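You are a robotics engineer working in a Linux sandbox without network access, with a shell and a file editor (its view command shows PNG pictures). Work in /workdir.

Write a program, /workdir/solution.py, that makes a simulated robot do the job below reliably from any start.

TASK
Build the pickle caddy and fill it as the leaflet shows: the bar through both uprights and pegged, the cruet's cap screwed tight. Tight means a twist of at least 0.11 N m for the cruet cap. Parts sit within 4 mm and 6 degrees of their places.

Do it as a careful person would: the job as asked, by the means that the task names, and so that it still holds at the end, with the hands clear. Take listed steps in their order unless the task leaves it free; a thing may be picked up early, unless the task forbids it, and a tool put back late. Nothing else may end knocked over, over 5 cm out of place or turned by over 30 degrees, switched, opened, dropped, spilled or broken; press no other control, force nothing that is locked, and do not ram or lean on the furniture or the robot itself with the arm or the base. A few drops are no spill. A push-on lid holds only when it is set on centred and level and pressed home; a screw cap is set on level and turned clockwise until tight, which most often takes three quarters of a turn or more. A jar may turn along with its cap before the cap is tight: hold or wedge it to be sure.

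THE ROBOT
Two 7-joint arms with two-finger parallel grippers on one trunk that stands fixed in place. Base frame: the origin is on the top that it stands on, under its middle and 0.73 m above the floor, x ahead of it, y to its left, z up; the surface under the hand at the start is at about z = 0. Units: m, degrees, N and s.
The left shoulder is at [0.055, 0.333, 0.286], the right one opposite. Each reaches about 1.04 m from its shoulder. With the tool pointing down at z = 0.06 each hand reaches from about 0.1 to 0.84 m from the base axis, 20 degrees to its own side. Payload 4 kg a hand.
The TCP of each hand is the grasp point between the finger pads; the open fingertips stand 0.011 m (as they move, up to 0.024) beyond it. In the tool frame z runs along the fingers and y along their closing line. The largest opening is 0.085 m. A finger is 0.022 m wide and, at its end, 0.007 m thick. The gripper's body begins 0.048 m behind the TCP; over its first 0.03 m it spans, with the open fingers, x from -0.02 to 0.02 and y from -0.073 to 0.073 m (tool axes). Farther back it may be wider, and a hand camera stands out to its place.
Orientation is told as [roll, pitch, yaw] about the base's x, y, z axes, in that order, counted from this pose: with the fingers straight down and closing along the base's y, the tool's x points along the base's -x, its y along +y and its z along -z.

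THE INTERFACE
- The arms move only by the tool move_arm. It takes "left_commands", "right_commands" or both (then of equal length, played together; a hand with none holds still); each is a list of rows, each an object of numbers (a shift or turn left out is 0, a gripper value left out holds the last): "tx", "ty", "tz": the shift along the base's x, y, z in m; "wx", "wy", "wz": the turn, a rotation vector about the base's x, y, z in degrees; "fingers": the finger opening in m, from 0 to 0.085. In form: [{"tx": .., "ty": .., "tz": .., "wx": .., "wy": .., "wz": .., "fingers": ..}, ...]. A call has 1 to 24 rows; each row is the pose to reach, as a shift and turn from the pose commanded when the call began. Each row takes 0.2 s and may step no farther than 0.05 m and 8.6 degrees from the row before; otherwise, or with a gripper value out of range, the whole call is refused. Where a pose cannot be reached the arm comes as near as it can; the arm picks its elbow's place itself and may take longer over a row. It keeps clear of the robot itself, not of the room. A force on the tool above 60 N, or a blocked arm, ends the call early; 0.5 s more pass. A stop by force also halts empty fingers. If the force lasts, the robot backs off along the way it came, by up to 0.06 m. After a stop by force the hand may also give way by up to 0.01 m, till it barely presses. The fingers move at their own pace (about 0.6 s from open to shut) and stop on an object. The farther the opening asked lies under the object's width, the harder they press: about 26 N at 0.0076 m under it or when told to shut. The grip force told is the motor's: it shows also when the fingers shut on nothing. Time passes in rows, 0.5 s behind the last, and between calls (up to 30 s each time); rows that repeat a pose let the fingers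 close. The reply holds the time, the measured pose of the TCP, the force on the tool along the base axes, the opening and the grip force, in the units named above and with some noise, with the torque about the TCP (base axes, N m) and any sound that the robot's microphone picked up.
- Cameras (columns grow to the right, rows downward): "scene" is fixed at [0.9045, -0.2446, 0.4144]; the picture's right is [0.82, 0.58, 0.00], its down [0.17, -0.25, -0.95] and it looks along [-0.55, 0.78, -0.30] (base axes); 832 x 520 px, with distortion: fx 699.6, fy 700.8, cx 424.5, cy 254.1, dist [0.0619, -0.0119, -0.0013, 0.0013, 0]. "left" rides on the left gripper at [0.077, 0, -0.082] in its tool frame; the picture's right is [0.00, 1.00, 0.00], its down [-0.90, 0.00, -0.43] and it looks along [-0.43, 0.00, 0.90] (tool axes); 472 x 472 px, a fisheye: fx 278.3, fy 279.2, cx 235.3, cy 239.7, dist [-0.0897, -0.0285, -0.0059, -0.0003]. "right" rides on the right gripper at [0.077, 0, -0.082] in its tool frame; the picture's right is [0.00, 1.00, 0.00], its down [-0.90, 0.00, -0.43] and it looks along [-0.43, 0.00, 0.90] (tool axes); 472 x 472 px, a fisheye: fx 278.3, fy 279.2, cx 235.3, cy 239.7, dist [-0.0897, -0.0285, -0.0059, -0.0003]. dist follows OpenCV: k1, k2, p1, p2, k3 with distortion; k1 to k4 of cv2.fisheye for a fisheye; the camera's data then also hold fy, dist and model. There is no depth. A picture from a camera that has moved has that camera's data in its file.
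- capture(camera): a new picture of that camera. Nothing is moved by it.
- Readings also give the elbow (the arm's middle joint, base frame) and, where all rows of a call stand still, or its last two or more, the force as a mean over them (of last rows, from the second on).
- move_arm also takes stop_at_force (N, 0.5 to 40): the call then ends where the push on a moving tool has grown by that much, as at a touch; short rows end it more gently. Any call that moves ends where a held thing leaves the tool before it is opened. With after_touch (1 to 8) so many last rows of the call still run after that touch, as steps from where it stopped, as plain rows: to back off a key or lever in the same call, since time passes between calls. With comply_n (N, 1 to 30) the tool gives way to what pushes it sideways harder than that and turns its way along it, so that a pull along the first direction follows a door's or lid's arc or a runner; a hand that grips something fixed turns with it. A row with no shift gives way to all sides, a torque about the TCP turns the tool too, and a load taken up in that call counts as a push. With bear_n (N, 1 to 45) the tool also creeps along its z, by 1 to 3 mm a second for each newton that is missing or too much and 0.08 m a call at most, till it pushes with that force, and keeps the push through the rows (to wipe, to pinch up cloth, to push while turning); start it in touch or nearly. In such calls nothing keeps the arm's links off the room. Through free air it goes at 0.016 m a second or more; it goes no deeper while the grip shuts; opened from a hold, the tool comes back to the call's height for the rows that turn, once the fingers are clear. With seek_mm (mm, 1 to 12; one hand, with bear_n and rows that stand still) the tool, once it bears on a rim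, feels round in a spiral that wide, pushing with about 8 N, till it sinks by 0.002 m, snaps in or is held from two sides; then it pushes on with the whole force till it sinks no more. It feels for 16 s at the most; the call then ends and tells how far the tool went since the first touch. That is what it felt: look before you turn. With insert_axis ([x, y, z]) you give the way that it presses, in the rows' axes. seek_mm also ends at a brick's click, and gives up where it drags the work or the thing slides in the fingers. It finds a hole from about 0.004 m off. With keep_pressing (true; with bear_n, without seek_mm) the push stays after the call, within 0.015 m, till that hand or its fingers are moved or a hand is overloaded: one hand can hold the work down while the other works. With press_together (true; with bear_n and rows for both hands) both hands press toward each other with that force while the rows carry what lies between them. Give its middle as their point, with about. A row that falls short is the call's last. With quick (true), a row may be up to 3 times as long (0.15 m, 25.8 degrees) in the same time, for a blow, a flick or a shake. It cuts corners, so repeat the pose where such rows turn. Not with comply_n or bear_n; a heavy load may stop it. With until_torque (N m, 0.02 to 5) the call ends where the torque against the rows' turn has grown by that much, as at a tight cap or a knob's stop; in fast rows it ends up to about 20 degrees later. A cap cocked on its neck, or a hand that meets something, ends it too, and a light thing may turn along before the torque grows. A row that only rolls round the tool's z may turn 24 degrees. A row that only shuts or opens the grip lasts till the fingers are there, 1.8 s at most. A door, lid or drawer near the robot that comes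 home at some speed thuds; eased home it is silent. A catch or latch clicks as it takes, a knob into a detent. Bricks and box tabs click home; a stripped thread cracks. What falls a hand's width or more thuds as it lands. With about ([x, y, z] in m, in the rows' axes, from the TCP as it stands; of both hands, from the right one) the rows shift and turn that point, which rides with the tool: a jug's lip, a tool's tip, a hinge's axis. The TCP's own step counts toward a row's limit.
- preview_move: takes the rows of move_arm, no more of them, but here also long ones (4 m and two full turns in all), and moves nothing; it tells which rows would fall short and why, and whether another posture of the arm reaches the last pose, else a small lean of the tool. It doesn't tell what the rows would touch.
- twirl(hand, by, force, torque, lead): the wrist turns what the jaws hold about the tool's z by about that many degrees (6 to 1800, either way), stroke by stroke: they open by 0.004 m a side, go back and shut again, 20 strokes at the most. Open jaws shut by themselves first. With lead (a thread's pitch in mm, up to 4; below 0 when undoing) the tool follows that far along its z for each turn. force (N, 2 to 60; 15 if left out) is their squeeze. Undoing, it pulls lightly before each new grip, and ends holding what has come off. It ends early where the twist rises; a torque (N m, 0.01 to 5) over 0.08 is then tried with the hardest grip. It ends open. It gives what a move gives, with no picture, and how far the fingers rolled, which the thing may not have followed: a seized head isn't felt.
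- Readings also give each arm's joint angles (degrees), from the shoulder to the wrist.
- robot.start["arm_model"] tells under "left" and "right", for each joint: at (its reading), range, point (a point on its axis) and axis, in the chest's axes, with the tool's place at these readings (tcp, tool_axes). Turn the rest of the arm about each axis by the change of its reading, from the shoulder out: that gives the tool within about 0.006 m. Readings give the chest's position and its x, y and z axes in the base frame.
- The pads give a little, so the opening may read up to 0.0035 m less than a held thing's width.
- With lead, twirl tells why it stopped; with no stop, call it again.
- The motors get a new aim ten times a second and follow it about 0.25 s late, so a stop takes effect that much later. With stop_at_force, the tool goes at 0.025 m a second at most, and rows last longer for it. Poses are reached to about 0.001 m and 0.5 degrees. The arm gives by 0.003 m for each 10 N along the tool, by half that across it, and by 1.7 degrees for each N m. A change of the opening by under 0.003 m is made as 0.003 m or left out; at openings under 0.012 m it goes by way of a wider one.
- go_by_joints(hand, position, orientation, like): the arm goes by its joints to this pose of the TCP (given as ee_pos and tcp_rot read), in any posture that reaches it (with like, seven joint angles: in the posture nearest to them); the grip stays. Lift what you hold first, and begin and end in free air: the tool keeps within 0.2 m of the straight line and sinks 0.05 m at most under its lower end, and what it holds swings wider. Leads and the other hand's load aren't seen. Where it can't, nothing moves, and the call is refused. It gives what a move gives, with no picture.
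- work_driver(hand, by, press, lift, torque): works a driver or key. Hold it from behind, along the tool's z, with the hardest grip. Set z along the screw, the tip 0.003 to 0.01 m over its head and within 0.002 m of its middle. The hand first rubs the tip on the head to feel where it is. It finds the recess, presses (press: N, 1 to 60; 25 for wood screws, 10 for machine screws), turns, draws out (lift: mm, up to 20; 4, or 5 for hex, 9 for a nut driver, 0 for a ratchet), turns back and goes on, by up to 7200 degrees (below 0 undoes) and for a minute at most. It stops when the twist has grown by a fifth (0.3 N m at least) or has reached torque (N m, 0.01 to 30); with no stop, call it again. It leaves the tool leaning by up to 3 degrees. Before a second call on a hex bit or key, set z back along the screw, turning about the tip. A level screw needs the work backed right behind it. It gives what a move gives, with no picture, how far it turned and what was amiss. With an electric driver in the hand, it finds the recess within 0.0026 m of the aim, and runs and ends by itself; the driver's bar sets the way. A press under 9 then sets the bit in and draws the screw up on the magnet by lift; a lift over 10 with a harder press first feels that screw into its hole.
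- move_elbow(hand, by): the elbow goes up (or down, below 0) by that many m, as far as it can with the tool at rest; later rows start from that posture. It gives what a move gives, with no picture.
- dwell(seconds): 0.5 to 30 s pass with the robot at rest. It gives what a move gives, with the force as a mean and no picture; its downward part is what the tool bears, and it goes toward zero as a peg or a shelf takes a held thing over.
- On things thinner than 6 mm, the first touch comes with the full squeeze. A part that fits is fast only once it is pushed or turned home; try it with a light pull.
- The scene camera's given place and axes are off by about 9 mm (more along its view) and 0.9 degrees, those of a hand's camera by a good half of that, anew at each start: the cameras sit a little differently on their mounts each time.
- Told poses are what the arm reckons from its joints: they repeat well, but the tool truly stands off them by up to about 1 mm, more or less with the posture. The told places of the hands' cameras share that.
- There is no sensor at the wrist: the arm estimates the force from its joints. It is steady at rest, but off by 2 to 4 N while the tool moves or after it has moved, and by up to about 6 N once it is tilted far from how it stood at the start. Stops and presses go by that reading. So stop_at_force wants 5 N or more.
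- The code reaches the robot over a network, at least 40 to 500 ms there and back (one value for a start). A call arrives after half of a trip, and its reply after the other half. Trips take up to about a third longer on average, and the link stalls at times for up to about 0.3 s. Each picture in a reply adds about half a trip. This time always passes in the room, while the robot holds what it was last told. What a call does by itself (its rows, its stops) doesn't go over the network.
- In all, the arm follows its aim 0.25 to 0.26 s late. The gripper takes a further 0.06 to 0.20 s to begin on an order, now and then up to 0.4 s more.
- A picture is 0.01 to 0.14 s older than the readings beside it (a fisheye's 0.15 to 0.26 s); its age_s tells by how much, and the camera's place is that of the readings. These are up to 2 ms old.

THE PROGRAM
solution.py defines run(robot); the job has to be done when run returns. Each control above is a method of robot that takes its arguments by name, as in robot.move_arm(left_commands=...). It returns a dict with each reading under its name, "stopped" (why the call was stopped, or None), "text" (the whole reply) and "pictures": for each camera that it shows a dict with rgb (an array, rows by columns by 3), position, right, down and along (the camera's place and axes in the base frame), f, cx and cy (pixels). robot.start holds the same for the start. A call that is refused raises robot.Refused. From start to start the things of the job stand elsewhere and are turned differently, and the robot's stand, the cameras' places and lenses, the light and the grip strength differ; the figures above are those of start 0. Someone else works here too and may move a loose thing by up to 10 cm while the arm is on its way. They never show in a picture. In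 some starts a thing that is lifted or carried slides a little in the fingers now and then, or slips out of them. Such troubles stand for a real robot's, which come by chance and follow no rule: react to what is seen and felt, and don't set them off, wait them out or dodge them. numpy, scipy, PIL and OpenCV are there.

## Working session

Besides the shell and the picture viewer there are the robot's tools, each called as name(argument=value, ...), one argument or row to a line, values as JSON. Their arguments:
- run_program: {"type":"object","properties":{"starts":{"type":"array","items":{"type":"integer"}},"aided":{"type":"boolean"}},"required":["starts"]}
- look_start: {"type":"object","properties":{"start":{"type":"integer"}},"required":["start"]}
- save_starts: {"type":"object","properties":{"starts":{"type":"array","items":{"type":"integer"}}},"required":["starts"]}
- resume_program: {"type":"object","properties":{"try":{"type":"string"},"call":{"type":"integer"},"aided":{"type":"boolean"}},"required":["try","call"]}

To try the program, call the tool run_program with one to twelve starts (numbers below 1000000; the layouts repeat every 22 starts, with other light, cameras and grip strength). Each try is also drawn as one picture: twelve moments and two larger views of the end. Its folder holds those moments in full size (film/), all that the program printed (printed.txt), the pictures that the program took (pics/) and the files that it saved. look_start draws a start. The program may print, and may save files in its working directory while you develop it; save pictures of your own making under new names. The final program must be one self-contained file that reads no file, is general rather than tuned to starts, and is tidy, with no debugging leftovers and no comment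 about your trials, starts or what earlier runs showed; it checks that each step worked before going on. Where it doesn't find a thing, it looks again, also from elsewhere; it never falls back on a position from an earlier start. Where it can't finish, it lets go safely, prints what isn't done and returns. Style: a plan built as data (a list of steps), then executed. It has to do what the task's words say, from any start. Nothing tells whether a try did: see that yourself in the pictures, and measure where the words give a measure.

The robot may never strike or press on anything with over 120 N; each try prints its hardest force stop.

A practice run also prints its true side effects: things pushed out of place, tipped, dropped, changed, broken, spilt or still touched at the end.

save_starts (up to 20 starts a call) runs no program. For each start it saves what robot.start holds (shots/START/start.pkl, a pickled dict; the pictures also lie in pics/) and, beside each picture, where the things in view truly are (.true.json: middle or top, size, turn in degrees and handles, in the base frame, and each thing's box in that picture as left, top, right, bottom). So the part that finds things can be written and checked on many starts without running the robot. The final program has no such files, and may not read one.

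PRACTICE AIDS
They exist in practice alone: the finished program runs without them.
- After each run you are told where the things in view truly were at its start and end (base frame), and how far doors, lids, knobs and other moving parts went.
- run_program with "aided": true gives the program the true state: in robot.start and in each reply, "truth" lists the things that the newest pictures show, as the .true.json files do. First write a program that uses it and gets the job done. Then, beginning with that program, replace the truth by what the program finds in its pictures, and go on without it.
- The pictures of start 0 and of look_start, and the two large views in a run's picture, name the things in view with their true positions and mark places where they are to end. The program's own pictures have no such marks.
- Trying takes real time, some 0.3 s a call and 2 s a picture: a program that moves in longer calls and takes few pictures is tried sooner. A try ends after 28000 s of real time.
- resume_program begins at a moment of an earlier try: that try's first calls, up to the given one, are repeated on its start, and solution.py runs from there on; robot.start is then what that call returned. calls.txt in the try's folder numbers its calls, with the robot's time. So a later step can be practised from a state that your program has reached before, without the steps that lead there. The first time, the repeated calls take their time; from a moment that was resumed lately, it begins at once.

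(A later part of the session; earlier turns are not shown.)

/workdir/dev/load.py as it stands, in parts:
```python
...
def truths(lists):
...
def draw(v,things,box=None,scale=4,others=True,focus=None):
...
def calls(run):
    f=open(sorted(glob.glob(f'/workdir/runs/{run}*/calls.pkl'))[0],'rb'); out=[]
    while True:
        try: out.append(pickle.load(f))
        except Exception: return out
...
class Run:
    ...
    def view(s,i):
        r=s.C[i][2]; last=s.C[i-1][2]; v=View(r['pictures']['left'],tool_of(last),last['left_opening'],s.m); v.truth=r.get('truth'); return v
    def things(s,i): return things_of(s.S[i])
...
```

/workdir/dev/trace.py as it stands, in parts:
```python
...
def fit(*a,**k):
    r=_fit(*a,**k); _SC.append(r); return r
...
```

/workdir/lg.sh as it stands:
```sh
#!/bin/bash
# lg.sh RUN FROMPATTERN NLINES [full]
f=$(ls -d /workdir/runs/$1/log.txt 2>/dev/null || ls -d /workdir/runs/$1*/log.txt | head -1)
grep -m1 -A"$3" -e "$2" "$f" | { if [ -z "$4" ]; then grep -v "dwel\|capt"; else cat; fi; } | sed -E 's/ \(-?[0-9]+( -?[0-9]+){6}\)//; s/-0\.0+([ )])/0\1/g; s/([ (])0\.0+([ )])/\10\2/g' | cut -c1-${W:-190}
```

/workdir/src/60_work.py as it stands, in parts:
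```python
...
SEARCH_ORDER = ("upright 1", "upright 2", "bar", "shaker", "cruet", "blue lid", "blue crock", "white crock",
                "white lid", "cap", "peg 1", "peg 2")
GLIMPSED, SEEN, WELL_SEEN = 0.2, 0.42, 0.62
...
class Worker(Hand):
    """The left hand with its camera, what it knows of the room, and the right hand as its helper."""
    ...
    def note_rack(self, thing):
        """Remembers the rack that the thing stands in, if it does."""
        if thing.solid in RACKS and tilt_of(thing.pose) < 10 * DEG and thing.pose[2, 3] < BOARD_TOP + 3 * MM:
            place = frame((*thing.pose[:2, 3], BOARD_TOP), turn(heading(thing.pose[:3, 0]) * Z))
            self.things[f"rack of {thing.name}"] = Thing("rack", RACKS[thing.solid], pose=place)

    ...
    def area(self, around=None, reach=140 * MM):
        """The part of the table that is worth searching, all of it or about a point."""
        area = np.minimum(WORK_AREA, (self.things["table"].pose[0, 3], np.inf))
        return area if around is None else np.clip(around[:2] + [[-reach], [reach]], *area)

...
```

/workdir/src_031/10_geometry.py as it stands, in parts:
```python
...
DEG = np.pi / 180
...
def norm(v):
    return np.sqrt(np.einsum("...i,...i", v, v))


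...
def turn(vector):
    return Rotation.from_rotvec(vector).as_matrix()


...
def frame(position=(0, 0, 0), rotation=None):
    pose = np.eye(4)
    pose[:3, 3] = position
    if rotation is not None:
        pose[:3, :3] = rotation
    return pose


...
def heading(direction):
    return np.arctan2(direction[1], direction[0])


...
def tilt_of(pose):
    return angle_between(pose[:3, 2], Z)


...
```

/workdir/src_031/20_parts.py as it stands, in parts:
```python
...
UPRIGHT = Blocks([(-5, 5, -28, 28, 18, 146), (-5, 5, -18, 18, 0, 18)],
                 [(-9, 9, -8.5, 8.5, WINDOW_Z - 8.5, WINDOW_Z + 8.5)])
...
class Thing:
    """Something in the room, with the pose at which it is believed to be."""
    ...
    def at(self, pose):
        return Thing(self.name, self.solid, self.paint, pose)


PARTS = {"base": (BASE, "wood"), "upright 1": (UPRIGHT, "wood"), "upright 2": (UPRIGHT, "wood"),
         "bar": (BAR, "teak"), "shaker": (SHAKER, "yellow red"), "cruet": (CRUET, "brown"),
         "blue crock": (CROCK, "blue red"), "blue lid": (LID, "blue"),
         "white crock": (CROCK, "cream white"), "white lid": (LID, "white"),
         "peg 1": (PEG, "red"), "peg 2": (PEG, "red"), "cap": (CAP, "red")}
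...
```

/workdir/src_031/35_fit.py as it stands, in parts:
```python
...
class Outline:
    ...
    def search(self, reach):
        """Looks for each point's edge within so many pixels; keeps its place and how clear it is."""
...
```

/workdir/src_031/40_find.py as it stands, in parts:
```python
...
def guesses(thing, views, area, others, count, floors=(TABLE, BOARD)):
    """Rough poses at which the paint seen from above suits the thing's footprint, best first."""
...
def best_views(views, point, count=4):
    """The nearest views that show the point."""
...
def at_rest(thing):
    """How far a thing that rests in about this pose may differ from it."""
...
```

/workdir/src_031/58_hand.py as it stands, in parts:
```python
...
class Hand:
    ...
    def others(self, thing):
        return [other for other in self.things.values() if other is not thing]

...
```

```bash
cd /workdir; for s in 47 62; do echo == $s; W=260 ./lg.sh 032_start$s "^TAKE" 200 | grep -v "^SEE_BASE" | head -70; done
```

```text
== 47
TAKE peg 2 cost5.2 grip[0, 0, 45] tilt9 roll-95>-59
  #51 move 18  t128 (428.1 362.5 123.4) (1.0 8.3 -86.5) F(0 -0.5 -0.2) T(0.16 0 0.11) op41.6 
  #54 move 1  t131 (429.0 361.7 115.1) (0.2 8.6 -86.6) F(-0.2 -0.1 0.5) T(0.03 0.05 0.13) op41.6 
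  #55 move 8 stop_a=8 t133 (428.7 367.8 75.3) (-0.4 8.5 -87.2) F(0.6 0 0.7) T(0.02 0.05 0.11) op41.6 
  #56 move 1  t135 (428.7 367.8 75.5) (-0.4 8.5 -87.1) F(0.7 0 0.6) T(0.04 0.09 0.11) op24.0 
TAKE peg 2 (428.4 369.9 38.1) T1.5 err(-0.6 -0.1 0.1) trueT4 yawerr1.1 sc(49 54) cpu1
  #57 move 5  t136 (428.0 367.4 99.5) (-0.4 8.5 -87.2) F(1.2 -0.9 -0.2) T(0.18 0.17 -0.05) op24.0 
  #58 move 17  t140 (396.3 457.5 182.7) (0.4 -4.2 -81.5) F(-0.5 0.8 6.9) T(0 0.34 -0.06) op24.0 ['stopped in row 12 (left hand): the force on the tool passed its limit at 90 N (the readings are from after the stop); the commanded pose is now the measured one']
  #59 move 5  t142 (388.6 480.8 182.5) (2.6 -8.0 -81.0) F(2.0 -3.4 6.0) T(0.05 0.09 0) op24.3 ['stopped in row 3 (left hand): the force on the tool passed its limit at 90 N (the readings are from after the stop); the commanded pose is now the measured one']
!!!! TROUBLE the hand did not get to its goal
RECOVER 
  #60 move 4  t143 (387.4 480.6 208.0) (2.3 -7.7 -80.9) F(1.7 0.2 -0.5) T(0.16 0.29 -0.13) op24.3 
  #61 move 15  t147 (428.8 367.8 100.0) (-0.2 8.5 -87.1) F(0.4 -0.7 0.3) T(0.10 -0.01 0.02) op24.0 
SEE_LOAD True slide-2.0 peg 2 (428.9 364.1 63.8) T17.1 err(-0.1 0.1 1.8) trueT16 yawerr2.0 inhand(-20.4 0.2 59.1)(24.7 -0.4 -51.7) sc(8 20 13 16 16 6) cpu1
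  #64 move 2  t151 (428.7 363.6 94.4) (-0.6 24.0 -87.2) F(1.6 0.3 1.3) T(0.01 0.17 0.02) op24.0 
  #65 move 14 stop_a=7 t154 (428.9 363.3 75.7) (-0.1 24.1 -87.0) F(-0.7 -0.4 0.8) T(0.13 -0.09 0.01) op24.0 ["stopped in row 12 (left hand): the force on the tool changed by as much as was asked; the commanded pose now lies on the row's line, as far along as t
  #66 move 1  t155 (429.1 363.3 75.6) (-0.1 24.1 -87.0) F(-0.4 0 0.4) T(0.17 -0.10 0.01) op32.6 
  #67 move 4  t157 (429.9 342.5 121.7) (-0.1 24.0 -87.0) F(0.2 -0.4 -0.2) T(0.16 0.03 -0.06) op32.6 
  #68 move 7  t159 (430.4 343.4 280.1) (-0.1 24.0 -87.0) F(0.7 -0.1 -0.3) T(0.11 0.08 -0.08) op32.6 
RECOVER 
  #69 move 2  t160 (430.9 330.5 306.8) (-0.1 24.0 -87.1) F(0.7 0.1 -0.3) T(0.20 0.11 -0.12) op32.6 
  #70 move 1  t161 (430.9 330.7 306.7) (-0.1 24.0 -87.1) F(0.8 0.3 -0.4) T(0.18 0.10 -0.12) op32.6 
== 62
TAKE peg 1 cost4.7 grip[0, 0, 44] tilt10 roll64>-50
  #42 move 14  t102 (418.2 950.9 124.1) (-0.9 9.9 178.1) F(0.7 0.4 -0.3) T(-0.07 0.08 -0.01) op25.3 
  #45 move 1  t104 (418.9 951.8 115.0) (-0.5 10.3 178.7) F(-0.3 -0.6 0.3) T(0.06 0.01 -0.12) op25.3 
  #46 move 9 stop_a=8 t107 (426.4 951.6 74.1) (-0.9 9.9 178.1) F(-0.6 0.5 -0.1) T(-0.17 -0.10 -0.07) op25.3 
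  #47 move 1  t108 (426.4 951.6 74.5) (-0.9 10.0 178.1) F(-0.6 0.4 0.3) T(-0.18 -0.10 -0.07) op7.0 
TAKE peg 1 (429.8 951.9 38.1) T0.8 err(-0.2 -0.1 0.1) trueT0 yawerr-0.4 sc(85 77) cpu0
  #48 move 5  t110 (426.2 951.4 99.1) (-0.9 10.0 178.1) F(0.2 0.2 -0.5) T(-0.05 -0.03 -0.05) op7.0 
  #49 move 20  t115 (362.8 566.2 122.3) (-25.3 9.1 -113.4) F(-1.1 0 -0.9) T(0.06 -0.08 0.03) op7.0 
  #50 move 5  t117 (363.2 566.2 96.7) (-25.4 9.1 -113.2) F(-0.2 0.2 0.4) T(0.04 -0.05 0) op7.0 
  #51 move 1  t118 (363.2 566.1 96.7) (-25.4 9.1 -113.2) F(-0.2 0.2 0.4) T(0.04 -0.04 0) op16.0 
  #52 move 4  t120 (380.1 550.6 142.4) (-25.3 9.1 -113.2) F(-0.1 0 -0.1) T(0.10 0 -0.15) op16.0 
  #53 move 5  t122 (349.7 574.3 161.8) (-0.1 0.1 -89.8) F(0 -0.1 0) T(0.01 0.03 -0.07) op16.0 
  #56 move 11  t126 (349.6 575.1 162.8) (0.2 -0.1 -170.2) F(0.1 0.8 -0.7) T(-0.11 0.04 -0.01) op16.0 
LOCATE 0.61 peg 1 (365.7 566.8 39.5) T90.0 err(0.7 -0.2 -0.5) trueT90 yawerr14.2 sc(34 44 44 27 19 26) cpu5
BEFORE peg 1 (365.7 566.8 39.5) T90.0 err(0.7 -0.2 -0.5) trueT90 yawerr14.2
DRAG peg 1 (365.7 566.8 39.5) T90.0 err(0.7 -0.2 -0.5) trueT90 yawerr14.2
  #59 move 3  t135 (369.4 564.9 116.9) (-0.1 0 -150.2) F(0.2 0.1 -0.4) T(-0.07 0.10 0.06) op0.0 
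  #60 move 1  t136 (367.7 565.8 114.9) (-0.1 0 -150.1) F(0.6 0.4 -0.5) T(-0.01 0.14 -0.13) op0.0 
  #61 move 8 stop_a=8 t138 (369.0 565.3 74.8) (-0.1 0 -149.7) F(1.3 -0.4 0.2) T(0.03 0.35 -0.08) op0.0 
  #62 move 6 stop_a=7 t140 (369.1 565.1 67.2) (-0.1 0.1 -149.7) F(0.5 0.4 0) T(-0.14 0.07 0.03) op0.0 ["stopped in row 6 (left hand): the force on the tool changed by as much as was asked; the commanded pose now lies on the row's line, as far along as the tool
  #63 move 19 bear_n=7 t143 (338.6 569.4 67.5) (0.1 0.1 -149.9) F(-0.1 -1.0 1.2) T(0.14 -0.06 -0.12) op0.0 ['stopped in row 11 (left hand): the force on the tool passed its limit at 60 N (the readings are from after the stop); the commanded pose is now the mea
  #64 move 4  t145 (338.8 569.2 117.1) (0 0.2 -149.8) F(-0.3 -0.9 0.4) T(0.16 0.02 -0.19) op0.0 
DRAG True peg 1 (286.4 577.2 39.5) T90.0 err(-78.6 10.2 -0.5) trueT90 yawerr14.2 sc() cpu1
  #65 move 2  t146 (285.9 577.3 139.0) (0 0.1 -149.9) F(0 0.2 0.2) T(0.13 -0.08 -0.13) op0.0 
  #68 move 11  t151 (286.1 577.5 137.6) (0.3 0 -69.9) F(-0.3 0.2 -0.8) T(0.03 -0.01 0) op0.0 
LOCATE 0.62 peg 1 (339.1 571.3 39.5) T90.0 err(0.1 0.3 -0.5) trueT90 yawerr-24.4 sc(31 7 23 15 62 12) cpu2
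  #71 move 3  t156 (339.7 571.1 138.7) (-0.3 -0.1 -90.0) F(-0.3 -0.2 -0.4) T(-0.05 -0.11 -0.04) op0.0 
  #74 move 11  t160 (338.7 571.5 138.5) (0.1 0.1 -170.3) F(-0.5 -0.4 -0.2) T(0.15 0.10 -0.06) op0.0 
LOCATE 0.66 peg 1 (339.0 571.4 39.5) T89.9 err(0 0.4 -0.5) trueT90 yawerr68.0 sc(68 25 20 66 21) cpu0
BEFORE peg 1 (339.0 571.4 39.5) T89.9 err(0 0.4 -0.5) trueT90 yawerr68.0
DRAG peg 1 (339.0 571.4 39.5) T89.9 err(0 0.4 -0.5) trueT90 yawerr68.0
  #77 move 3  t164 (342.3 570.4 117.0) (0.2 0 -149.9) F(0 0.4 -0.3) T(-0.06 0.05 -0.03) op0.0 
  #78 move 1  t165 (341.1 569.6 115.6) (-0.3 -0.1 -150.0) F(-0.2 0.6 -0.7) T(-0.16 0.02 -0.03) op0.0 
  #79 move 9 stop_a=8 t167 (342.1 570.0 74.0) (0.3 -0.1 -150.0) F(-0.1 -0.4 0.3) T(0.08 -0.06 -0.04) op0.0 
  #80 move 6 stop_a=7 t170 (342.4 569.9 67.4) (-0.3 -0.1 -150.0) F(-0.8 -0.3 0.2) T(0.23 0.02 -0.16) op0.0 ["stopped in row 6 (left hand): the force on the tool changed by as much as was asked; the commanded pose now lies on the row's line, as far along as the
  #81 move 14 bear_n=7 t173 (287.8 576.9 50.0) (-0.2 -0.1 -150.0) F(0.2 0.3 -0.6) T(0.01 0.01 -0.02) op0.0 
  #82 move 4  t175 (287.7 576.9 100.9) (-0.3 0 -150.0) F(-0.3 -0.5 -0.3) T(0.07 -0.03 -0.15) op0.0 
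DRAG True peg 1 (284.4 578.6 39.5) T89.9 err(-54.6 7.6 -0.5) trueT90 yawerr68.0 sc() cpu1
  #83 move 3  t177 (284.3 578.6 138.8) (0.2 0.1 -150.0) F(-0.1 0.4 -0.2) T(-0.04 -0.05 -0.18) op0.0 
  #86 move 11  t181 (284.8 578.8 138.4) (-0.1 0.1 -69.8) F(-0.3 0.3 0) T(-0.01 -0.07 -0.06) op0.0 
LOCATE 0.73 peg 1 (315.6 568.7 24.6) T92.3 err(-0.4 0.7 0.6) trueT90 yawerr0.9 sc(73 73 51 50 50 51) cpu5
AFTER peg 1 (315.6 568.7 24.6) T92.3 err(-0.4 0.7 0.6) trueT90 yawerr0.9
  #89 move 10  t191 (397.6 862.5 224.5) (0.1 0 -70.0) F(0.3 -0.3 -0.1) T(0.06 0.05 -0.19) op0.0 
  #92 move 14  t196 (397.9 862.8 225.1) (-0.2 -0.2 -170.0) F(0.4 -0.8 0.2) T(0.20 0.04 -0.06) op0.0 
LOCATE 0.88 upright 1 (397.9 862.2 85.0) T0.2 err(-0.1 0.2 0) trueT0 yawerr-0.2 sc(88 88) cpu0
TAKE upright 1 cost0.4 grip[0, 0, 125] tilt0 roll-32>-48
  #95 move 11  t201 (397.9 862.0 187.0) (0 0.0 -91.5) F(0.2 -0.9 0.4) T(0.24 -0.02 -0.04) op74.9 
  #98 move 1  t204 (399.2 862.0 177.0) (0.1 0.1 -91.1) F(-0.5 -1.3 0.3) T(0.13 -0.15 0.12) op74.9 
  #99 move 9 stop_a=8 t206 (397.6 861.6 135.9) (-0.3 0.4 -91.1) F(-0.9 -0.4 0) T(0.14 -0.12 -0.10) op74.9 
  #100 move 1  t208 (397.6 861.7 136.1) (-0.3 0.4 -91.1) F(-0.7 -0.4 0.2) T(0.15 -0.17 -0.12) op56.0 
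TAKE upright 1 (398.0 862.1 84.9) T0.1 err(0 0.1 -0.1) trueT0 yawerr-0.1 sc(89 88) cpu0
  #101 move 4  t210 (397.5 861.6 160.2) (-0.3 0.4 -91.1) F(0.2 -0.1 -1.1) T(0.11 0.07 -0.04) op56.0 
  #102 move 12  t213 (402.2 669.9 179.0) (0 -25.0 -76.4) F(-0.3 -1.2 -0.1) T(0.23 0.05 0.07) op56.0 
  #103 move 5  t215 (401.6 670.2 155.8) (-0.1 -25.1 -75.9) F(0.4 -0.4 2.9) T(0.06 0.12 -0.08) op56.0 
  #104 move 1  t216 (401.6 669.3 154.4) (-0.1 -25.1 -75.9) F(0.6 -0.4 -0.1) T(0.13 -0.04 0.06) op65.3 
  #105 move 4  t218 (396.7 689.5 199.3) (-0.1 -25.0 -75.8) F(0.2 -0.2 0) T(0.11 -0.02 -0.12) op65.3 
  #106 move 5  t220 (407.4 649.9 250.0) (0 0.0 -90.3) F(0.1 -0.2 0.4) T(0.09 -0.03 -0.04) op65.3 
  #109 move 14  t225 (407.2 648.9 249.3) (0 0.0 170.2) F(-0.2 -0.4 0.4) T(0.19 0.05 0.05) op65.3 
LOCATE 0.70 upright 1 (392.3 699.7 40.9) T90.0 err(0.3 -0.3 -0.1) trueT90 yawerr-14.0 sc(70 28 23 29 23 21) cpu3
  #112 move 3  t232 (391.8 700.1 180.5) (0 0.0 170.1) F(-0.4 0 0.4) T(0.07 -0.11 0.08) op65.3 
  #115 move 14  t237 (392.5 699.2 181.7) (-0.2 -0.1 -89.9) F(-0.4 0.1 -0.2) T(0.21 -0.16 0.03) op65.3 
LOCATE 0.70 upright 1 (392.3 699.7 40.9) T90.0 err(0.3 -0.3 -0.1) trueT90 yawerr88.4 sc(71 43 35 70 46) cpu1
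BEFORE upright 1 (392.3 699.7 40.9) T90.0 err(0.3 -0.3 -0.1) trueT90 yawerr88.4
DRAG upright 1 (392.3 699.7 40.9) T90.0 err(0.3 -0.3 -0.1) trueT90 yawerr88.4
  #118 move 5  t242 (392.1 701.2 120.2) (0 0.2 -129.9) F(-0.3 0.6 0.3) T(-0.09 -0.14 -0.09) op0.0 
  #119 move 1  t243 (391.4 702.1 117.7) (0 0.1 -130.0) F(-0.7 -0.4 0) T(0.16 -0.17 -0.04) op0.0 
  #120 move 8 stop_a=8 t245 (392.3 700.5 79.0) (0 0.1 -130.0) F(-0.8 -0.4 0.5) T(0.01 -0.20 0.05) op0.0 
  #121 move 7 stop_a=7 t248 (391.8 701.6 70.6) (0.2 -0.3 -130.0) F(-0.3 -0.7 0.3) T(0.02 -0.05 0.04) op0.0 ["stopped in row 7 (left hand): the force on the tool changed by as much as was asked; the commanded pose now lies on the row's line, as far along as the
  #122 move 8 bear_n=7 t250 (420.9 707.2 70.5) (0 -0.1 -130.0) F(-2.6 0.1 6.3) T(0.09 -0.05 -0.02) op0.0 
  #123 move 4  t252 (421.5 705.8 116.3) (0.1 -0.2 -130.0) F(-0.7 0.5 0) T(0.02 -0.22 0.01) op0.0 
```

```bash
cd /workdir; W=200 ./lg.sh 032_start47 "^SURVEY" 46; grep -n "SURVEY\|^LOCATE\|TROUBLE\|STRAYS {" -A0 runs/030_start47/log.txt | head -30; grep -A16 "^SURVEY" runs/030_start47/log.txt | head -20
```

```text
SURVEY table (-981.2 0 -15.0) T0.0
    board (319.8 600.3 6.0) T0.0
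    base (357.6 596.4 24.0) T0.0 err(-0.4 -0.6 0) trueT0 yawerr0.2
    leaflet (-36.8 674.4 76.8) T54.0
    upright 1 (389.3 399.2 85.0) T0.1 err(-0.7 -0.8 0) trueT0 yawerr0.3
    upright 2 (137.4 886.7 73.0) T1.7 err(-252.6 86.7 -12.0) trueT0 yawerr-3.9
    bar (209.5 598.6 20.0) T0.0 err(-0.5 -1.4 0) trueT0 yawerr0.2
    shaker (298.3 718.5 52.0) T0.0 err(-0.7 -0.5 0) trueT0
    cruet (368.0 215.7 37.0) T0.0 err(0 -0.3 0) trueT0
    blue lid (194.8 839.1 25.0) T0.0 err(-0.2 -0.9 0) trueT0
    blue crock (274.9 784.2 38.0) T0.0 err(-0.1 -0.8 0) trueT0
    white crock (483.1 414.9 34.8) T24.0 err(0.1 -0.1 -0.2) trueT26
    white lid (232.6 272.6 25.0) T0.0 err(-0.4 -1.4 0) trueT0
    cap (152.1 351.5 14.0) T0.0 err(0.1 -1.5 0) trueT0
    peg 1 (419.6 889.7 38.0) T0.2 err(-0.4 -0.3 0) trueT0 yawerr-0.6
    peg 2 (420.0 309.2 38.0) T0.1 err(0 -0.8 0) trueT0 yawerr-1.9 sc(28 21 14 21 17 83) cpu47
  #36 move 9  t89 (422.4 882.0 138.0) (-0.9 -0.7 -49.0) F(-0.8 -17.3 8.2) T(0.17 0.24 0.73) op85.8 
!!!! TROUBLE the hand did not get to its goal
RECOVER 
  #37 move 2  t90 (421.0 888.1 166.4) (0 -0.6 -49.3) F(1.5 -4.5 0.9) T(-0.02 0.18 0.07) op85.1 
  #38 move 5  t92 (420.0 890.1 280.5) (0 -0.2 -49.7) F(0.6 -0.2 -0.8) T(0.12 0.13 0.06) op85.1 
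  #39 move 21  t98 (419.4 309.5 136.7) (-0.2 0.3 -109.8) F(0.7 0.8 -0.3) T(0.05 0.22 0.01) op85.1 
  #42 move 14  t103 (420.0 308.7 136.3) (-0.1 -0.1 149.8) F(0.9 -0.5 0.5) T(0.08 0.06 0.11) op85.1 
LOCATE 0.62 peg 2 (428.6 370.6 38.0) T0.3 err(-0.4 0.6 0) trueT5 yawerr-0.4 sc(45 32 36 67 54 68) cpu5
  #45 move 3  t112 (428.5 370.5 136.8) (0.2 0 149.9) F(0.8 0.2 -0.2) T(0.03 0.03 0.05) op85.1 
  #48 move 7  t116 (417.9 396.3 134.3) (16.7 4.3 -169.9) F(2.8 -5.4 7.5) T(0.49 0.29 -0.03) op84.8 
LOCATE 0.54 peg 2 (428.2 369.9 38.0) T1.5 err(-0.8 -0.1 0) trueT5 yawerr1.4 sc(54 67 54 20 54 68) cpu5
TAKE peg 2 cost5.2 grip[0, 0, 45] tilt9 roll-95>-59
  #51 move 18  t128 (428.1 362.5 123.4) (1.0 8.3 -86.5) F(0 -0.5 -0.2) T(0.16 0 0.11) op41.6 
  #54 move 1  t131 (429.0 361.7 115.1) (0.2 8.6 -86.6) F(-0.2 -0.1 0.5) T(0.03 0.05 0.13) op41.6 
  #55 move 8 stop_a=8 t133 (428.7 367.8 75.3) (-0.4 8.5 -87.2) F(0.6 0 0.7) T(0.02 0.05 0.11) op41.6 
  #56 move 1  t135 (428.7 367.8 75.5) (-0.4 8.5 -87.1) F(0.7 0 0.6) T(0.04 0.09 0.11) op24.0 
TAKE peg 2 (428.4 369.9 38.1) T1.5 err(-0.6 -0.1 0.1) trueT4 yawerr1.1 sc(49 54) cpu1
  #57 move 5  t136 (428.0 367.4 99.5) (-0.4 8.5 -87.2) F(1.2 -0.9 -0.2) T(0.18 0.17 -0.05) op24.0 
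  #58 move 17  t140 (396.3 457.5 182.7) (0.4 -4.2 -81.5) F(-0.5 0.8 6.9) T(0 0.34 -0.06) op24.0 ['stopped in row 12 (left hand): the force on the tool passed its limit at 90 N (the readings are from a
  #59 move 5  t142 (388.6 480.8 182.5) (2.6 -8.0 -81.0) F(2.0 -3.4 6.0) T(0.05 0.09 0) op24.3 ['stopped in row 3 (left hand): the force on the tool passed its limit at 90 N (the readings are from afte
!!!! TROUBLE the hand did not get to its goal
36:SURVEY table (-981.0 0.0 -15.0) T0.0
--
60:LOCATE 0.78 upright 1 (390.0 799.5 85.2) T0.2 err(-0.0 -0.5 0.2) trueT0 yawerr-0.4 sc(78 78) cpu0
--
96:LOCATE 0.75 upright 2 (389.1 399.3 85.2) T0.3 err(-0.9 -0.7 0.2) trueT0 yawerr0.3 sc(77 75) cpu0
--
132:LOCATE 0.80 white crock (482.9 414.5 34.7) T24.6 err(-0.1 -0.5 0.7) trueT25 sc(80 33 80 28 30 27) cpu1
--
158:LOCATE 0.78 white crock (306.2 902.9 38.0) T0.0 err(-0.8 -1.1 0.0) trueT0 sc(83 78 25 31) cpu1
--
194:LOCATE 0.64 blue crock (275.1 784.2 38.0) T0.0 err(0.1 -0.8 0.0) trueT0 sc(70 64 23 22) cpu1
--
229:LOCATE 0.74 white lid (231.7 273.8 25.0) T0.0 err(-1.3 -0.2 0.0) trueT0 sc(76 74 62) cpu0
--
255:LOCATE 0.80 white lid (305.8 882.2 25.0) T0.0 err(-0.2 -0.8 0.0) trueT0 sc(85 80 30 51) cpu0
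--
291:LOCATE 0.78 blue lid (195.1 839.4 25.0) T0.0 err(0.1 -0.6 0.0) trueT0 sc(81 78 70) cpu0
--
328:LOCATE 0.50 cruet (366.8 215.9 37.0) T0.0 err(-1.2 -0.1 0.0) trueT0 sc(45 38 26 58 47 50) cpu9
--
364:LOCATE 0.80 cap (152.1 352.3 14.0) T0.0 err(0.1 -0.7 -0.0) trueT0 sc(66 63 38 29 46 41) cpu1
--
392:LOCATE 0.79 cap (342.6 282.2 26.0) T0.0 err(-0.4 -0.8 -0.0) trueT0 sc(79 79 29 31 46 44) cpu0
--
575:LOCATE 0.41 shaker (299.3 718.7 52.0) T0.0 err(0.3 -0.3 0.0) trueT0 sc(50 44 22 55 30 29) cpu8
--
582:LOCATE 0.42 shaker (299.4 718.4 52.0) T0.0 err(0.4 -0.6 0.0) trueT0 sc(37 47 39 22 34 33) cpu10
--
618:LOCATE 0.57 bar (209.9 598.8 20.0) T0.0 err(-0.1 -1.2 -0.0) trueT0 yawerr-0.1 sc(50 29 35 67 66 66) cpu7
--
SURVEY table (-981.0 0.0 -15.0) T0.0
    board (320.0 601.8 6.0) T0.0
    base (357.6 596.4 24.0) T0.0 err(-0.4 -0.6 0.0) trueT0 yawerr0.2
    leaflet (-36.6 676.8 76.8) T54.0
    upright 1 (390.6 798.6 85.1) T0.4 err(0.6 -1.4 0.1) trueT0 yawerr-1.3
    upright 2 (389.3 398.7 85.3) T0.1 err(-0.7 -1.3 0.3) trueT0 yawerr-0.5
    bar (209.4 599.8 20.0) T0.0 err(-0.6 -0.2 -0.0) trueT0 yawerr-0.4
    shaker (299.3 718.8 52.0) T0.0 err(0.3 -0.2 0.0) trueT0
    cruet (366.1 215.5 37.0) T0.0 err(-1.9 -0.5 0.0) trueT0
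    blue lid (194.5 840.2 25.0) T0.0 err(-0.5 0.2 0.0) trueT0
    blue crock (275.2 784.5 38.0) T0.0 err(0.2 -0.5 -0.0) trueT0
    white crock (483.1 413.8 35.9) T23.5 err(0.1 -1.2 0.9) trueT26
    white lid (231.4 273.8 25.0) T0.0 err(-1.6 -0.2 0.0) trueT0
    cap (151.1 353.5 14.0) T0.0 err(-0.9 0.5 -0.0) trueT0
    peg 1 (420.5 888.6 37.9) T0.3 err(0.5 -1.4 -0.1) trueT0 yawerr0.6
    peg 2 (419.1 308.7 38.0) T0.1 err(-0.9 -1.3 0.0) trueT0 yawerr-1.3 sc(33 26 60 33 26 83) cpu55
==== STEP upright 1 call 35 t57
```

```bash
cd /workdir; for s in 40 41 43 62 65 66 69; do echo == $s; grep -h "^BEFORE\|^AFTER\|bear_n\|TROUBLE\|NO HOLD\|DRAG False" runs/032_start$s/log.txt | sed -E 's/ \(-?[0-9]+( -?[0-9]+){6}\)//' | cut -c1-200; done
```

```text
== 40
BEFORE peg 2 (289.4 602.6 15.5) T90.1 err(-0.6 -0.4 -0.5) trueT90 yawerr51.4
  #64 move 9 bear_n=7 t138 (276.5 628.6 42.8) (0.1 -0.2 -130.1) F(1.3 -1.2 8.6) T(-0.20 -0.19 -0.09) op0.0 
BEFORE peg 2 (279.5 625.7 15.4) T90.3 err(0.5 -1.3 -0.6) trueT90 yawerr-8.6
  #76 move 8 bear_n=7 t163 (281.0 596.3 43.0) (0.0 0.3 -130.3) F(-1.1 0.9 6.1) T(0.10 -0.24 -0.08) op0.0 
AFTER peg 2 (282.8 601.5 15.9) T90.1 err(-0.2 -0.5 -0.1) trueT90 yawerr-41.0
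NO HOLD cap
== 41
BEFORE peg 1 (301.1 622.1 15.6) T89.9 err(0.1 -0.9 -0.4) trueT90 yawerr49.8
  #63 move 19 bear_n=7 t134 (289.0 546.9 42.5) (0.0 0.5 -110.2) F(0.6 4.4 7.1) T(-0.01 0.31 0.13) op0.0 
BEFORE peg 1 (294.5 553.8 15.5) T89.9 err(0.5 -1.2 -0.5) trueT90 yawerr78.0
  #75 move 18 bear_n=7 t155 (340.6 493.6 42.7) (-0.2 0.3 -130.1) F(-2.5 3.7 5.7) T(-0.30 0.03 0.16) op0.0 
AFTER peg 1 (333.6 506.7 15.3) T90.0 err(-0.4 -0.3 -0.7) trueT90 yawerr31.5
BEFORE upright 1 (394.7 598.4 41.5) T90.1 err(-0.3 -0.6 0.5) trueT90 yawerr67.8
  #116 move 13 bear_n=7 t219 (402.2 650.0 69.7) (0.0 -0.1 -150.3) F(-0.6 -3.3 5.7) T(-0.16 -0.12 0.10) op0.0 
BEFORE upright 1 (398.6 625.2 41.1) T90.2 err(0.6 -0.8 0.1) trueT90 yawerr38.4
  #128 move 8 bear_n=7 t243 (402.8 651.0 69.6) (0.1 0.0 -130.2) F(-1.3 -3.3 6.0) T(-0.10 -0.32 0.03) op0.0 
AFTER upright 1 (400.7 640.3 41.0) T89.9 err(-0.3 -0.7 -0.0) trueT90 yawerr-32.1
== 43
BEFORE peg 1 (347.4 501.6 34.8) T121.5 err(-0.6 -0.4 0.8) trueT120 yawerr-2.5
DRAG False peg 1 (347.4 501.6 34.8) T121.5 err(-0.6 -0.4 0.8) trueT120 yawerr-2.5 sc() cpu1
BEFORE peg 1 (347.4 501.5 35.0) T121.5 err(-0.6 -0.5 1.0) trueT120 yawerr0.1
DRAG False peg 1 (347.4 501.5 35.0) T121.5 err(-0.6 -0.5 1.0) trueT120 yawerr0.1 sc() cpu1
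AFTER peg 1 (347.3 501.3 34.9) T120.8 err(-0.7 -0.7 0.9) trueT120 yawerr-0.9
BEFORE peg 2 (290.2 505.9 22.8) T92.5 err(0.2 -1.1 -1.2) trueT90 yawerr0.9
DRAG False peg 2 (290.2 505.9 22.8) T92.5 err(0.2 -1.1 -1.2) trueT90 yawerr0.9 sc() cpu1
BEFORE peg 2 (290.1 505.6 22.6) T95.0 err(0.1 -1.4 -1.4) trueT90 yawerr1.7
  #110 move 8 bear_n=7 t210 (292.9 534.5 42.6) (0.2 -0.3 -170.0) F(0.4 -0.2 2.7) T(-0.16 0.05 0.14) op0.0 
AFTER peg 2 (290.2 508.4 15.5) T90.1 err(0.2 -1.6 -0.5) trueT90 yawerr87.0
== 62
BEFORE peg 1 (365.7 566.8 39.5) T90.0 err(0.7 -0.2 -0.5) trueT90 yawerr14.2
  #63 move 19 bear_n=7 t143 (338.6 569.4 67.5) (0.1 0.1 -149.9) F(-0.1 -1.0 1.2) T(0.14 -0.06 -0.12) op0.0 ['stopped in row 11 (left hand): the force on the tool passed its limit at 60 N (the readings
BEFORE peg 1 (339.0 571.4 39.5) T89.9 err(-0.0 0.4 -0.5) trueT90 yawerr68.0
  #81 move 14 bear_n=7 t173 (287.8 576.9 50.0) (-0.2 -0.1 -150.0) F(0.2 0.3 -0.6) T(0.01 0.01 -0.02) op0.0 
AFTER peg 1 (315.6 568.7 24.6) T92.3 err(-0.4 0.7 0.6) trueT90 yawerr0.9
BEFORE upright 1 (392.3 699.7 40.9) T90.0 err(0.3 -0.3 -0.1) trueT90 yawerr88.4
  #122 move 8 bear_n=7 t250 (420.9 707.2 70.5) (0.0 -0.1 -130.0) F(-2.6 0.1 6.3) T(0.09 -0.05 -0.02) op0.0 
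BEFORE upright 1 (419.5 704.4 40.9) T89.9 err(0.5 0.4 -0.1) trueT90 yawerr-5.4
  #134 move 9 bear_n=7 t271 (436.4 686.2 70.6) (-0.1 0.2 -130.2) F(-1.9 3.5 6.4) T(0.02 0.20 -0.04) op0.0 
AFTER upright 1 (426.1 697.4 40.9) T89.8 err(0.1 0.4 -0.1) trueT90 yawerr59.2
== 65
BEFORE peg 1 (362.6 454.4 39.5) T90.1 err(0.6 -0.6 -0.5) trueT90 yawerr23.1
  #63 move 8 bear_n=7 t144 (370.2 483.6 66.8) (0.2 -0.1 -150.0) F(1.0 -5.5 8.5) T(0.15 0.23 0.05) op0.0 
BEFORE peg 1 (365.1 479.8 39.5) T90.4 err(0.1 -0.2 -0.5) trueT90 yawerr7.5
  #75 move 8 bear_n=7 t167 (389.8 496.3 67.0) (-0.4 -0.4 -149.8) F(-3.8 -3.8 9.3) T(-0.04 0.00 0.12) op0.0 
AFTER peg 1 (374.5 488.2 39.7) T90.4 err(0.5 -0.8 -0.3) trueT90 yawerr22.0
BEFORE peg 2 (282.3 538.9 15.5) T90.1 err(0.3 -1.1 -0.5) trueT90 yawerr13.7
  #110 move 9 bear_n=7 t232 (294.6 568.7 42.7) (-0.1 0.2 -170.0) F(-1.6 -4.3 7.4) T(0.06 0.04 0.18) op0.0 
BEFORE peg 2 (291.1 559.1 15.6) T90.0 err(0.1 -0.9 -0.4) trueT90 yawerr-60.4
  #122 move 8 bear_n=7 t255 (288.8 591.4 42.8) (0.3 0.1 -170.1) F(1.3 -5.5 8.8) T(0.18 0.23 0.07) op0.0 
AFTER peg 2 (287.3 583.4 15.6) T90.0 err(0.3 -0.6 -0.4) trueT90 yawerr-21.8
== 66
BEFORE peg 2 (288.6 601.9 41.9) T100.6 err(-1.4 -1.1 1.9) trueT90 yawerr-5.1
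  #63 move 8 bear_n=7 t136 (313.8 623.6 66.8) (0.4 -0.3 -130.0) F(0.1 -3.3 8.0) T(0.03 -0.14 0.01) op0.0 
BEFORE peg 2 (292.3 619.8 39.8) T90.2 err(-0.7 -0.2 -0.2) trueT90 yawerr62.4
  #75 move 19 bear_n=7 t164 (321.4 547.1 53.5) (-0.3 -0.2 -130.2) F(0.6 1.1 2.2) T(-0.20 0.15 0.01) op0.0 
AFTER peg 2 (299.2 607.0 39.5) T90.1 err(-0.8 -0.0 -0.5) trueT90 yawerr62.0
!!!! TROUBLE the cap is no longer where it was
== 69
!!!! TROUBLE the peg 1 is not to be seen
BEFORE upright 1 (371.1 648.6 41.0) T90.0 err(0.1 0.6 -0.0) trueT90 yawerr84.0
  #138 move 8 bear_n=7 t252 (398.0 640.5 69.9) (-0.3 0.0 -129.8) F(-5.5 2.4 6.8) T(-0.27 -0.20 -0.13) op0.0 
BEFORE upright 1 (381.4 646.0 41.1) T90.2 err(0.4 1.0 0.1) trueT90 yawerr-69.6
  #150 move 8 bear_n=7 t273 (410.5 644.6 69.9) (-0.1 -0.1 -130.4) F(-4.1 -0.8 7.5) T(-0.01 -0.11 -0.14) op0.0 
AFTER upright 1 (384.5 646.4 41.0) T90.1 err(-0.5 0.4 -0.0) trueT90 yawerr-81.6
```

```bash
cd /workdir/dev; export OMP_NUM_THREADS=1 OPENBLAS_NUM_THREADS=1; cat > t39.py <<'EOF'
from load import *
R=Run(sys.argv[1]); caps=R.caps[:11]; V=[R.view(i) for i in caps]; T=R.things(R.caps[11]); R.m.offset=R.S[R.caps[11]]['mount']
w=Worker.__new__(Worker); w.things={k:T[k] for k in ('table','column','right column','board','base','leaflet')}; w.load=None
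for name in ('upright 1','upright 2'):
    th=Thing(name,*PARTS[name]); oth=w.others(th)
    print([np.round(p[:3,3]*1e3).tolist()+[round(tilt_of(p)/DEG),round(heading(p[:3,0])/DEG)] for p in guesses(th,V,w.area(),oth,6)])
    res=search(th,V,oth,w.area(),3); print([(round(s,2),np.round(th.at(p).centre*1e3).tolist(),round(tilt_of(p)/DEG),round(heading(p[:3,0])/DEG)) for s,p in res])
    th.pose=res[0][1]; w.things[name]=th; w.note_rack(th)
t=Thing('u',UPRIGHT,'wood',frame((0.39,0.8,0.012),turn(90*DEG*Z))); vs=best_views(V,t.centre); print('true',fit(t,vs,at_rest(t),w.others(t)),t.centre)
ims=[draw(v,[t],scale=1) for v in V]+[0*V[0].rgb]
cv2.imwrite('/tmp/a.png',np.vstack([np.hstack(ims[k:k+4]) for k in range(0,12,4)])[...,::-1])
EOF
python3 t39.py 032_start47
```

```text
[[390.0, 807.0, 12.0, 0, -90], [108.0, 894.0, 12.0, 0, 87], [390.0, 399.0, 12.0, 0, -90], [135.0, 840.0, 12.0, 0, 87], [30.0, 933.0, 12.0, 0, 87], [-43.0, 927.0, 17.0, 90, -2]]
[(np.float64(0.7), [389.0, 399.0, 85.0], 0, -90), (np.float64(0.57), [114.0, 890.0, 73.0], 2, 86), (np.float64(0.41), [390.0, 808.0, 85.0], 1, -90)]
[[390.0, 807.0, 12.0, 0, -90], [108.0, 894.0, 12.0, 0, 87], [135.0, 840.0, 12.0, 0, 87], [30.0, 933.0, 12.0, 0, 87], [-43.0, 927.0, 17.0, 90, -2], [141.0, 1185.0, 12.0, 0, 23]]
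[(np.float64(0.57), [114.0, 890.0, 73.0], 2, 86), (np.float64(0.41), [390.0, 808.0, 85.0], 1, -90), (np.float64(0.27), [134.0, 841.0, 73.0], 0, 85)]
true 0.7560379417604216 [0.38995627 0.79935999 0.08511852]
```

View /tmp/a.png

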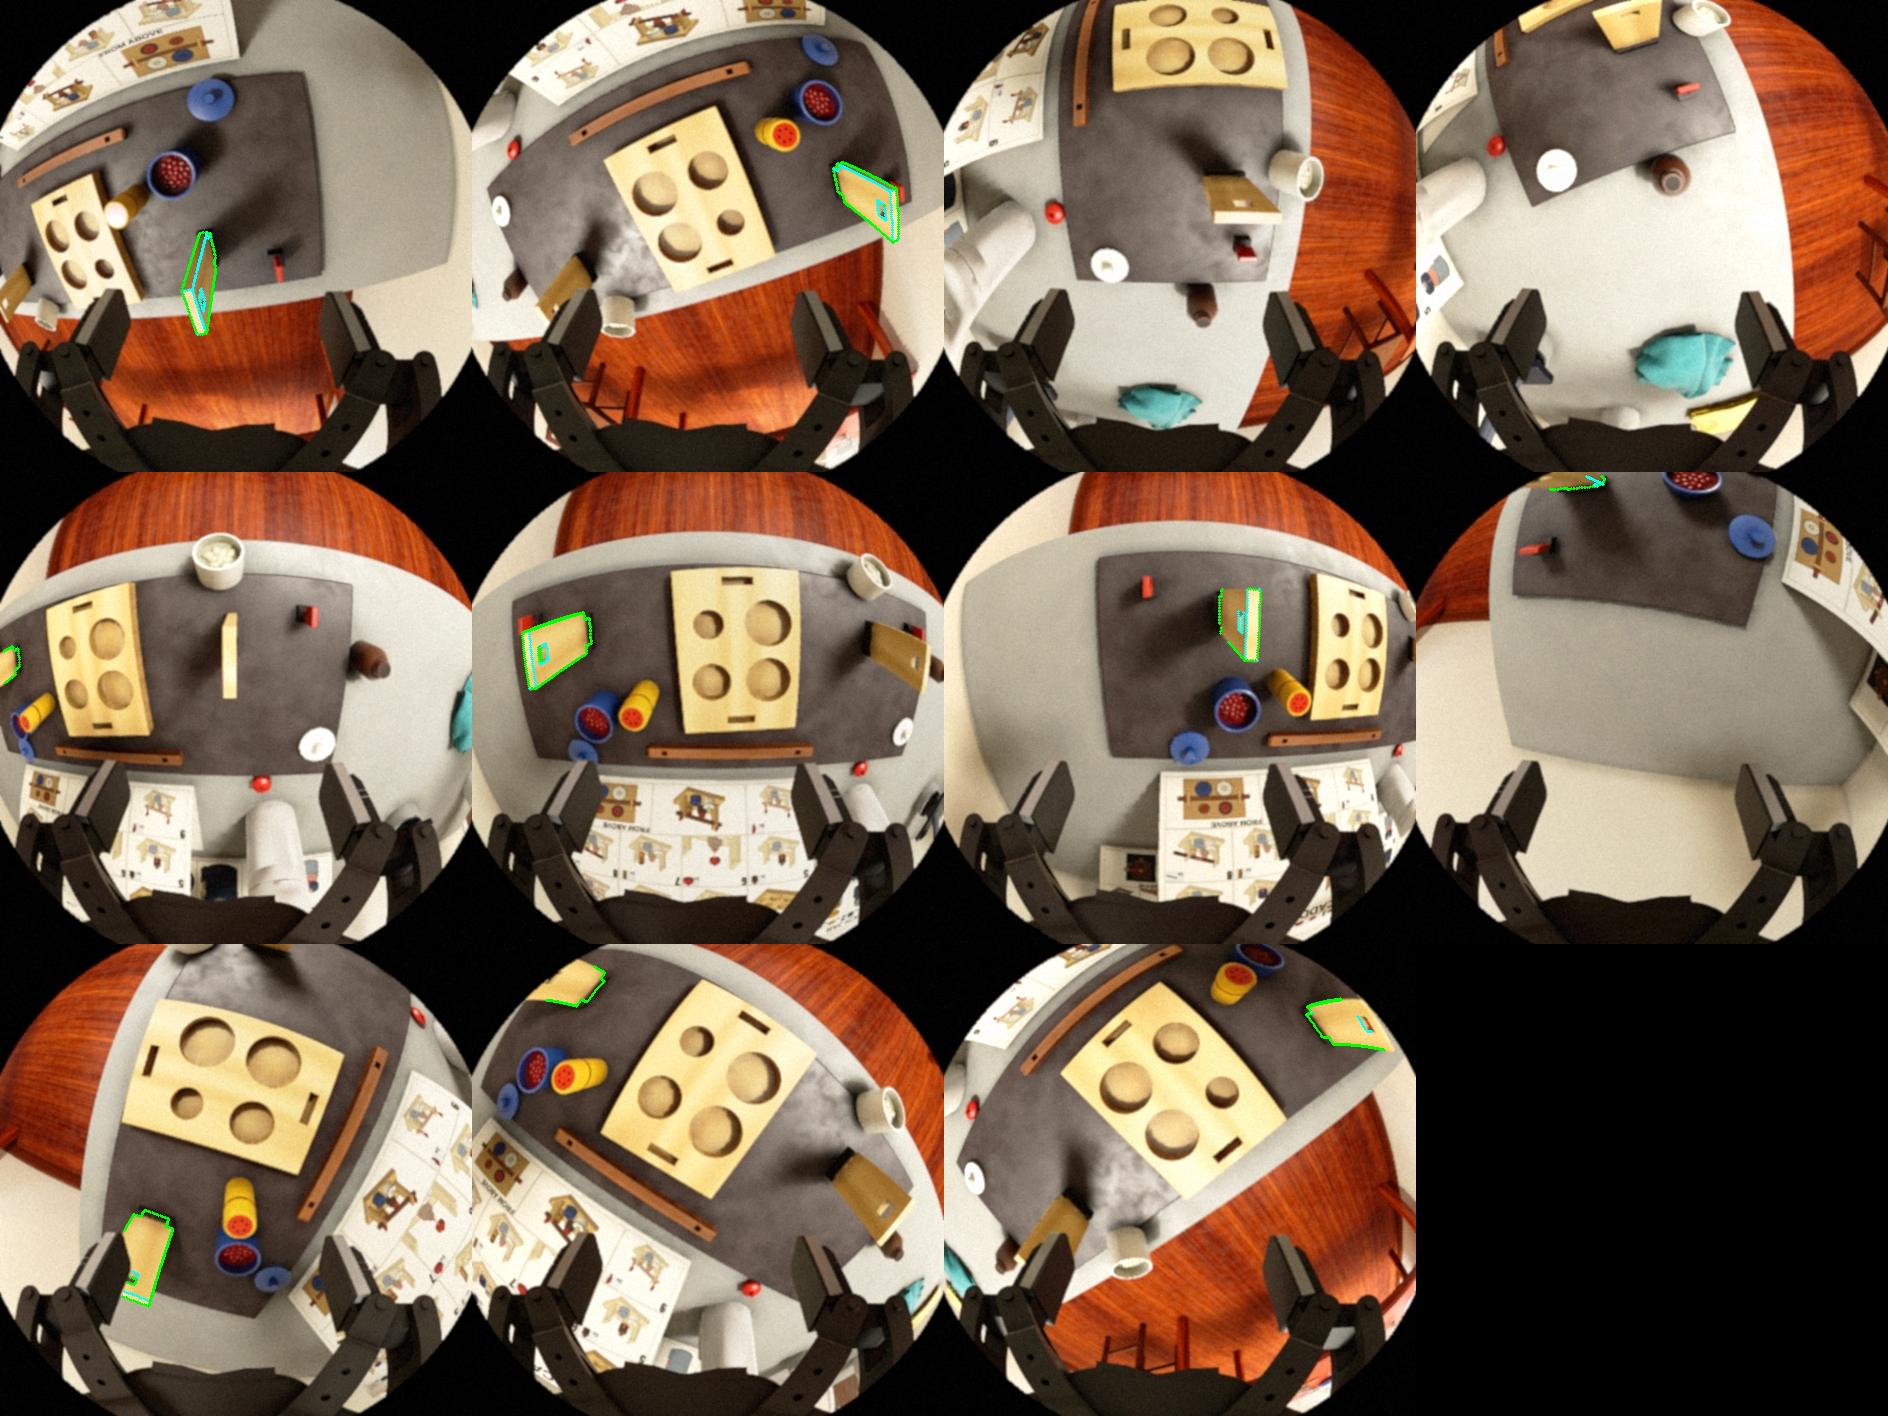

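```bash
cd /workdir/dev; export OMP_NUM_THREADS=1 OPENBLAS_NUM_THREADS=1; ls ../runs | cut -d_ -f1 | sort | uniq -c | awk '{printf "%s:%s ",$2,$1}'; cat > t40.py <<'EOF'
"""survey margins: per part, best true candidate and best false one"""
from load import *
def go(run):
    C=calls(run); caps=[i for i,c in enumerate(C) if c[0]=='capture'][:12]
    R=Run(run); V=[R.view(i) for i in caps[:11]]; T=R.things(caps[11]); R.m.offset=R.S[caps[11]]['mount']
    TR=truths([v.truth for v in V]); 
    w=Worker.__new__(Worker); w.things={k:T[k] for k in ('table','column','right column','board','base','leaflet')}; w.load=None
    out=[]; t0=time.process_time(); used=set()
    for name in SEARCH_ORDER:
        th=Thing(name,*PARTS[name]); oth=w.others(th)
        res=search(th,V,oth,w.area(),3)
        cand={k:np.array(t['centre']) for k,t in TR.items() if k.rstrip(' 12')==name.rstrip(' 12') and k not in used}
        def err(p): return min([(norm(th.at(p).centre-c),k) for k,c in cand.items()],default=(9,None))
        good=[(s,err(p)[0]) for s,p in res if err(p)[0]<0.02]; bad=[(s,th.at(p).centre) for s,p in res if err(p)[0]>=0.02]
        g=good[0] if good else (0,9); b=bad[0] if bad else (0,np.zeros(3))
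        if g[0]-b[0]<0.2 or g[1]>0.005: out.append('%s true %.2f e%.0f false %.2f %s'%(name,g[0],g[1]*1e3,b[0],np.round(b[1]*1e3)))
        if res and res[0][0]>=GLIMPSED:
            th.pose=res[0][1]; w.things[name]=th; w.note_rack(th); used.add(err(th.pose)[1] if err(th.pose)[0]<0.02 else None)
    print(run,'%.0fs'%(time.process_time()-t0),' | '.join(out),flush=True)
for run in sys.argv[1:]: go(run)
EOF
L=$(ls ../runs | grep "^03[012]\|^028"); A=$(echo "$L" | awk 'NR%2'); B=$(echo "$L" | awk 'NR%2==0'); (python3 t40.py $A > /tmp/o1 2>&1 &  python3 t40.py $B > /tmp/o2 2>&1; wait) & sleep 575; cat /tmp/o1 /tmp/o2
```

```text
002:1 004:1 005:1 006:1 007:12 008:1 009:1 010:1 011:1 012:1 013:1 014:1 015:1 016:1 017:4 018:1 019:1 020:1 021:1 022:1 023:12 024:12 025:1 026:12 027:12 028:12 029:1 030:12 031:12 032:8 028_start37 28s white lid true 0.71 e9 false 0.19 [ 72. 827.  13.] | cap true 0.55 e7 false 0.29 [478. 954.  30.]
028_start39 27s 
028_start41 26s 
028_start43 29s upright 1 true 0.45 e6 false 0.16 [ 120. 1202.   73.] | upright 2 true 0.40 e1 false 0.23 [451. 792.  17.] | cruet true 0.33 e6 false 0.21 [583. 320.  37.] | blue lid true 0.46 e7 false 0.44 [534. 806.  18.] | blue crock true 0.25 e7 false 0.10 [206. 275.  38.] | white crock true 0.46 e6 false 0.19 [372. 246.  38.] | white lid true 0.51 e7 false 0.17 [540. 306.  15.] | cap true 0.46 e6 false 0.00 [0. 0. 0.] | peg 1 true 0.37 e2 false 0.29 [469. 254.  15.] | peg 2 true 0.27 e5 false 0.33 [470. 836.  38.]
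028_start51 24s upright 2 true 0.77 e1 false 0.61 [113. 865.  73.]
028_start56 28s cap true 0.00 e9000 false 0.24 [461. 958.  26.]
030_start40 26s 
030_start43 29s blue crock true 0.36 e9 false 0.09 [215. 288.  26.]
030_start56 26s cap true 0.44 e8 false 0.30 [461. 956.  29.]
030_start59 29s blue crock true 0.44 e5 false 0.05 [482. 942.  38.] | white lid true 0.50 e6 false 0.20 [541. 289.  18.]
030_start61 27s 
030_start63 24s 
031_start56 15s 
031_start65 18s blue crock true 0.34 e11 false 0.12 [217. 269.  37.]
031_start67 22s 
031_start69 20s 
031_start71 19s 
031_start73 19s 
032_start40 21s 
028_start38 28s 
028_start40 27s 
028_start42 28s 
028_start47 28s upright 2 true 0.42 e3 false 0.47 [117. 890.  73.]
028_start55 27s cruet true 0.38 e6 false 0.13 [365. 437.  49.]
028_start57 27s white crock true 0.36 e18 false 0.33 [108. 644.  29.]
030_start41 25s 
030_start47 27s upright 2 true 0.39 e8 false 0.43 [118. 889.  73.]
030_start58 25s 
030_start60 25s 
030_start62 26s 
030_start64 26s 
031_start62 21s 
031_start66 18s 
031_start68 17s 
031_start70 18s 
031_start72 23s 
031_start74 24s 
```

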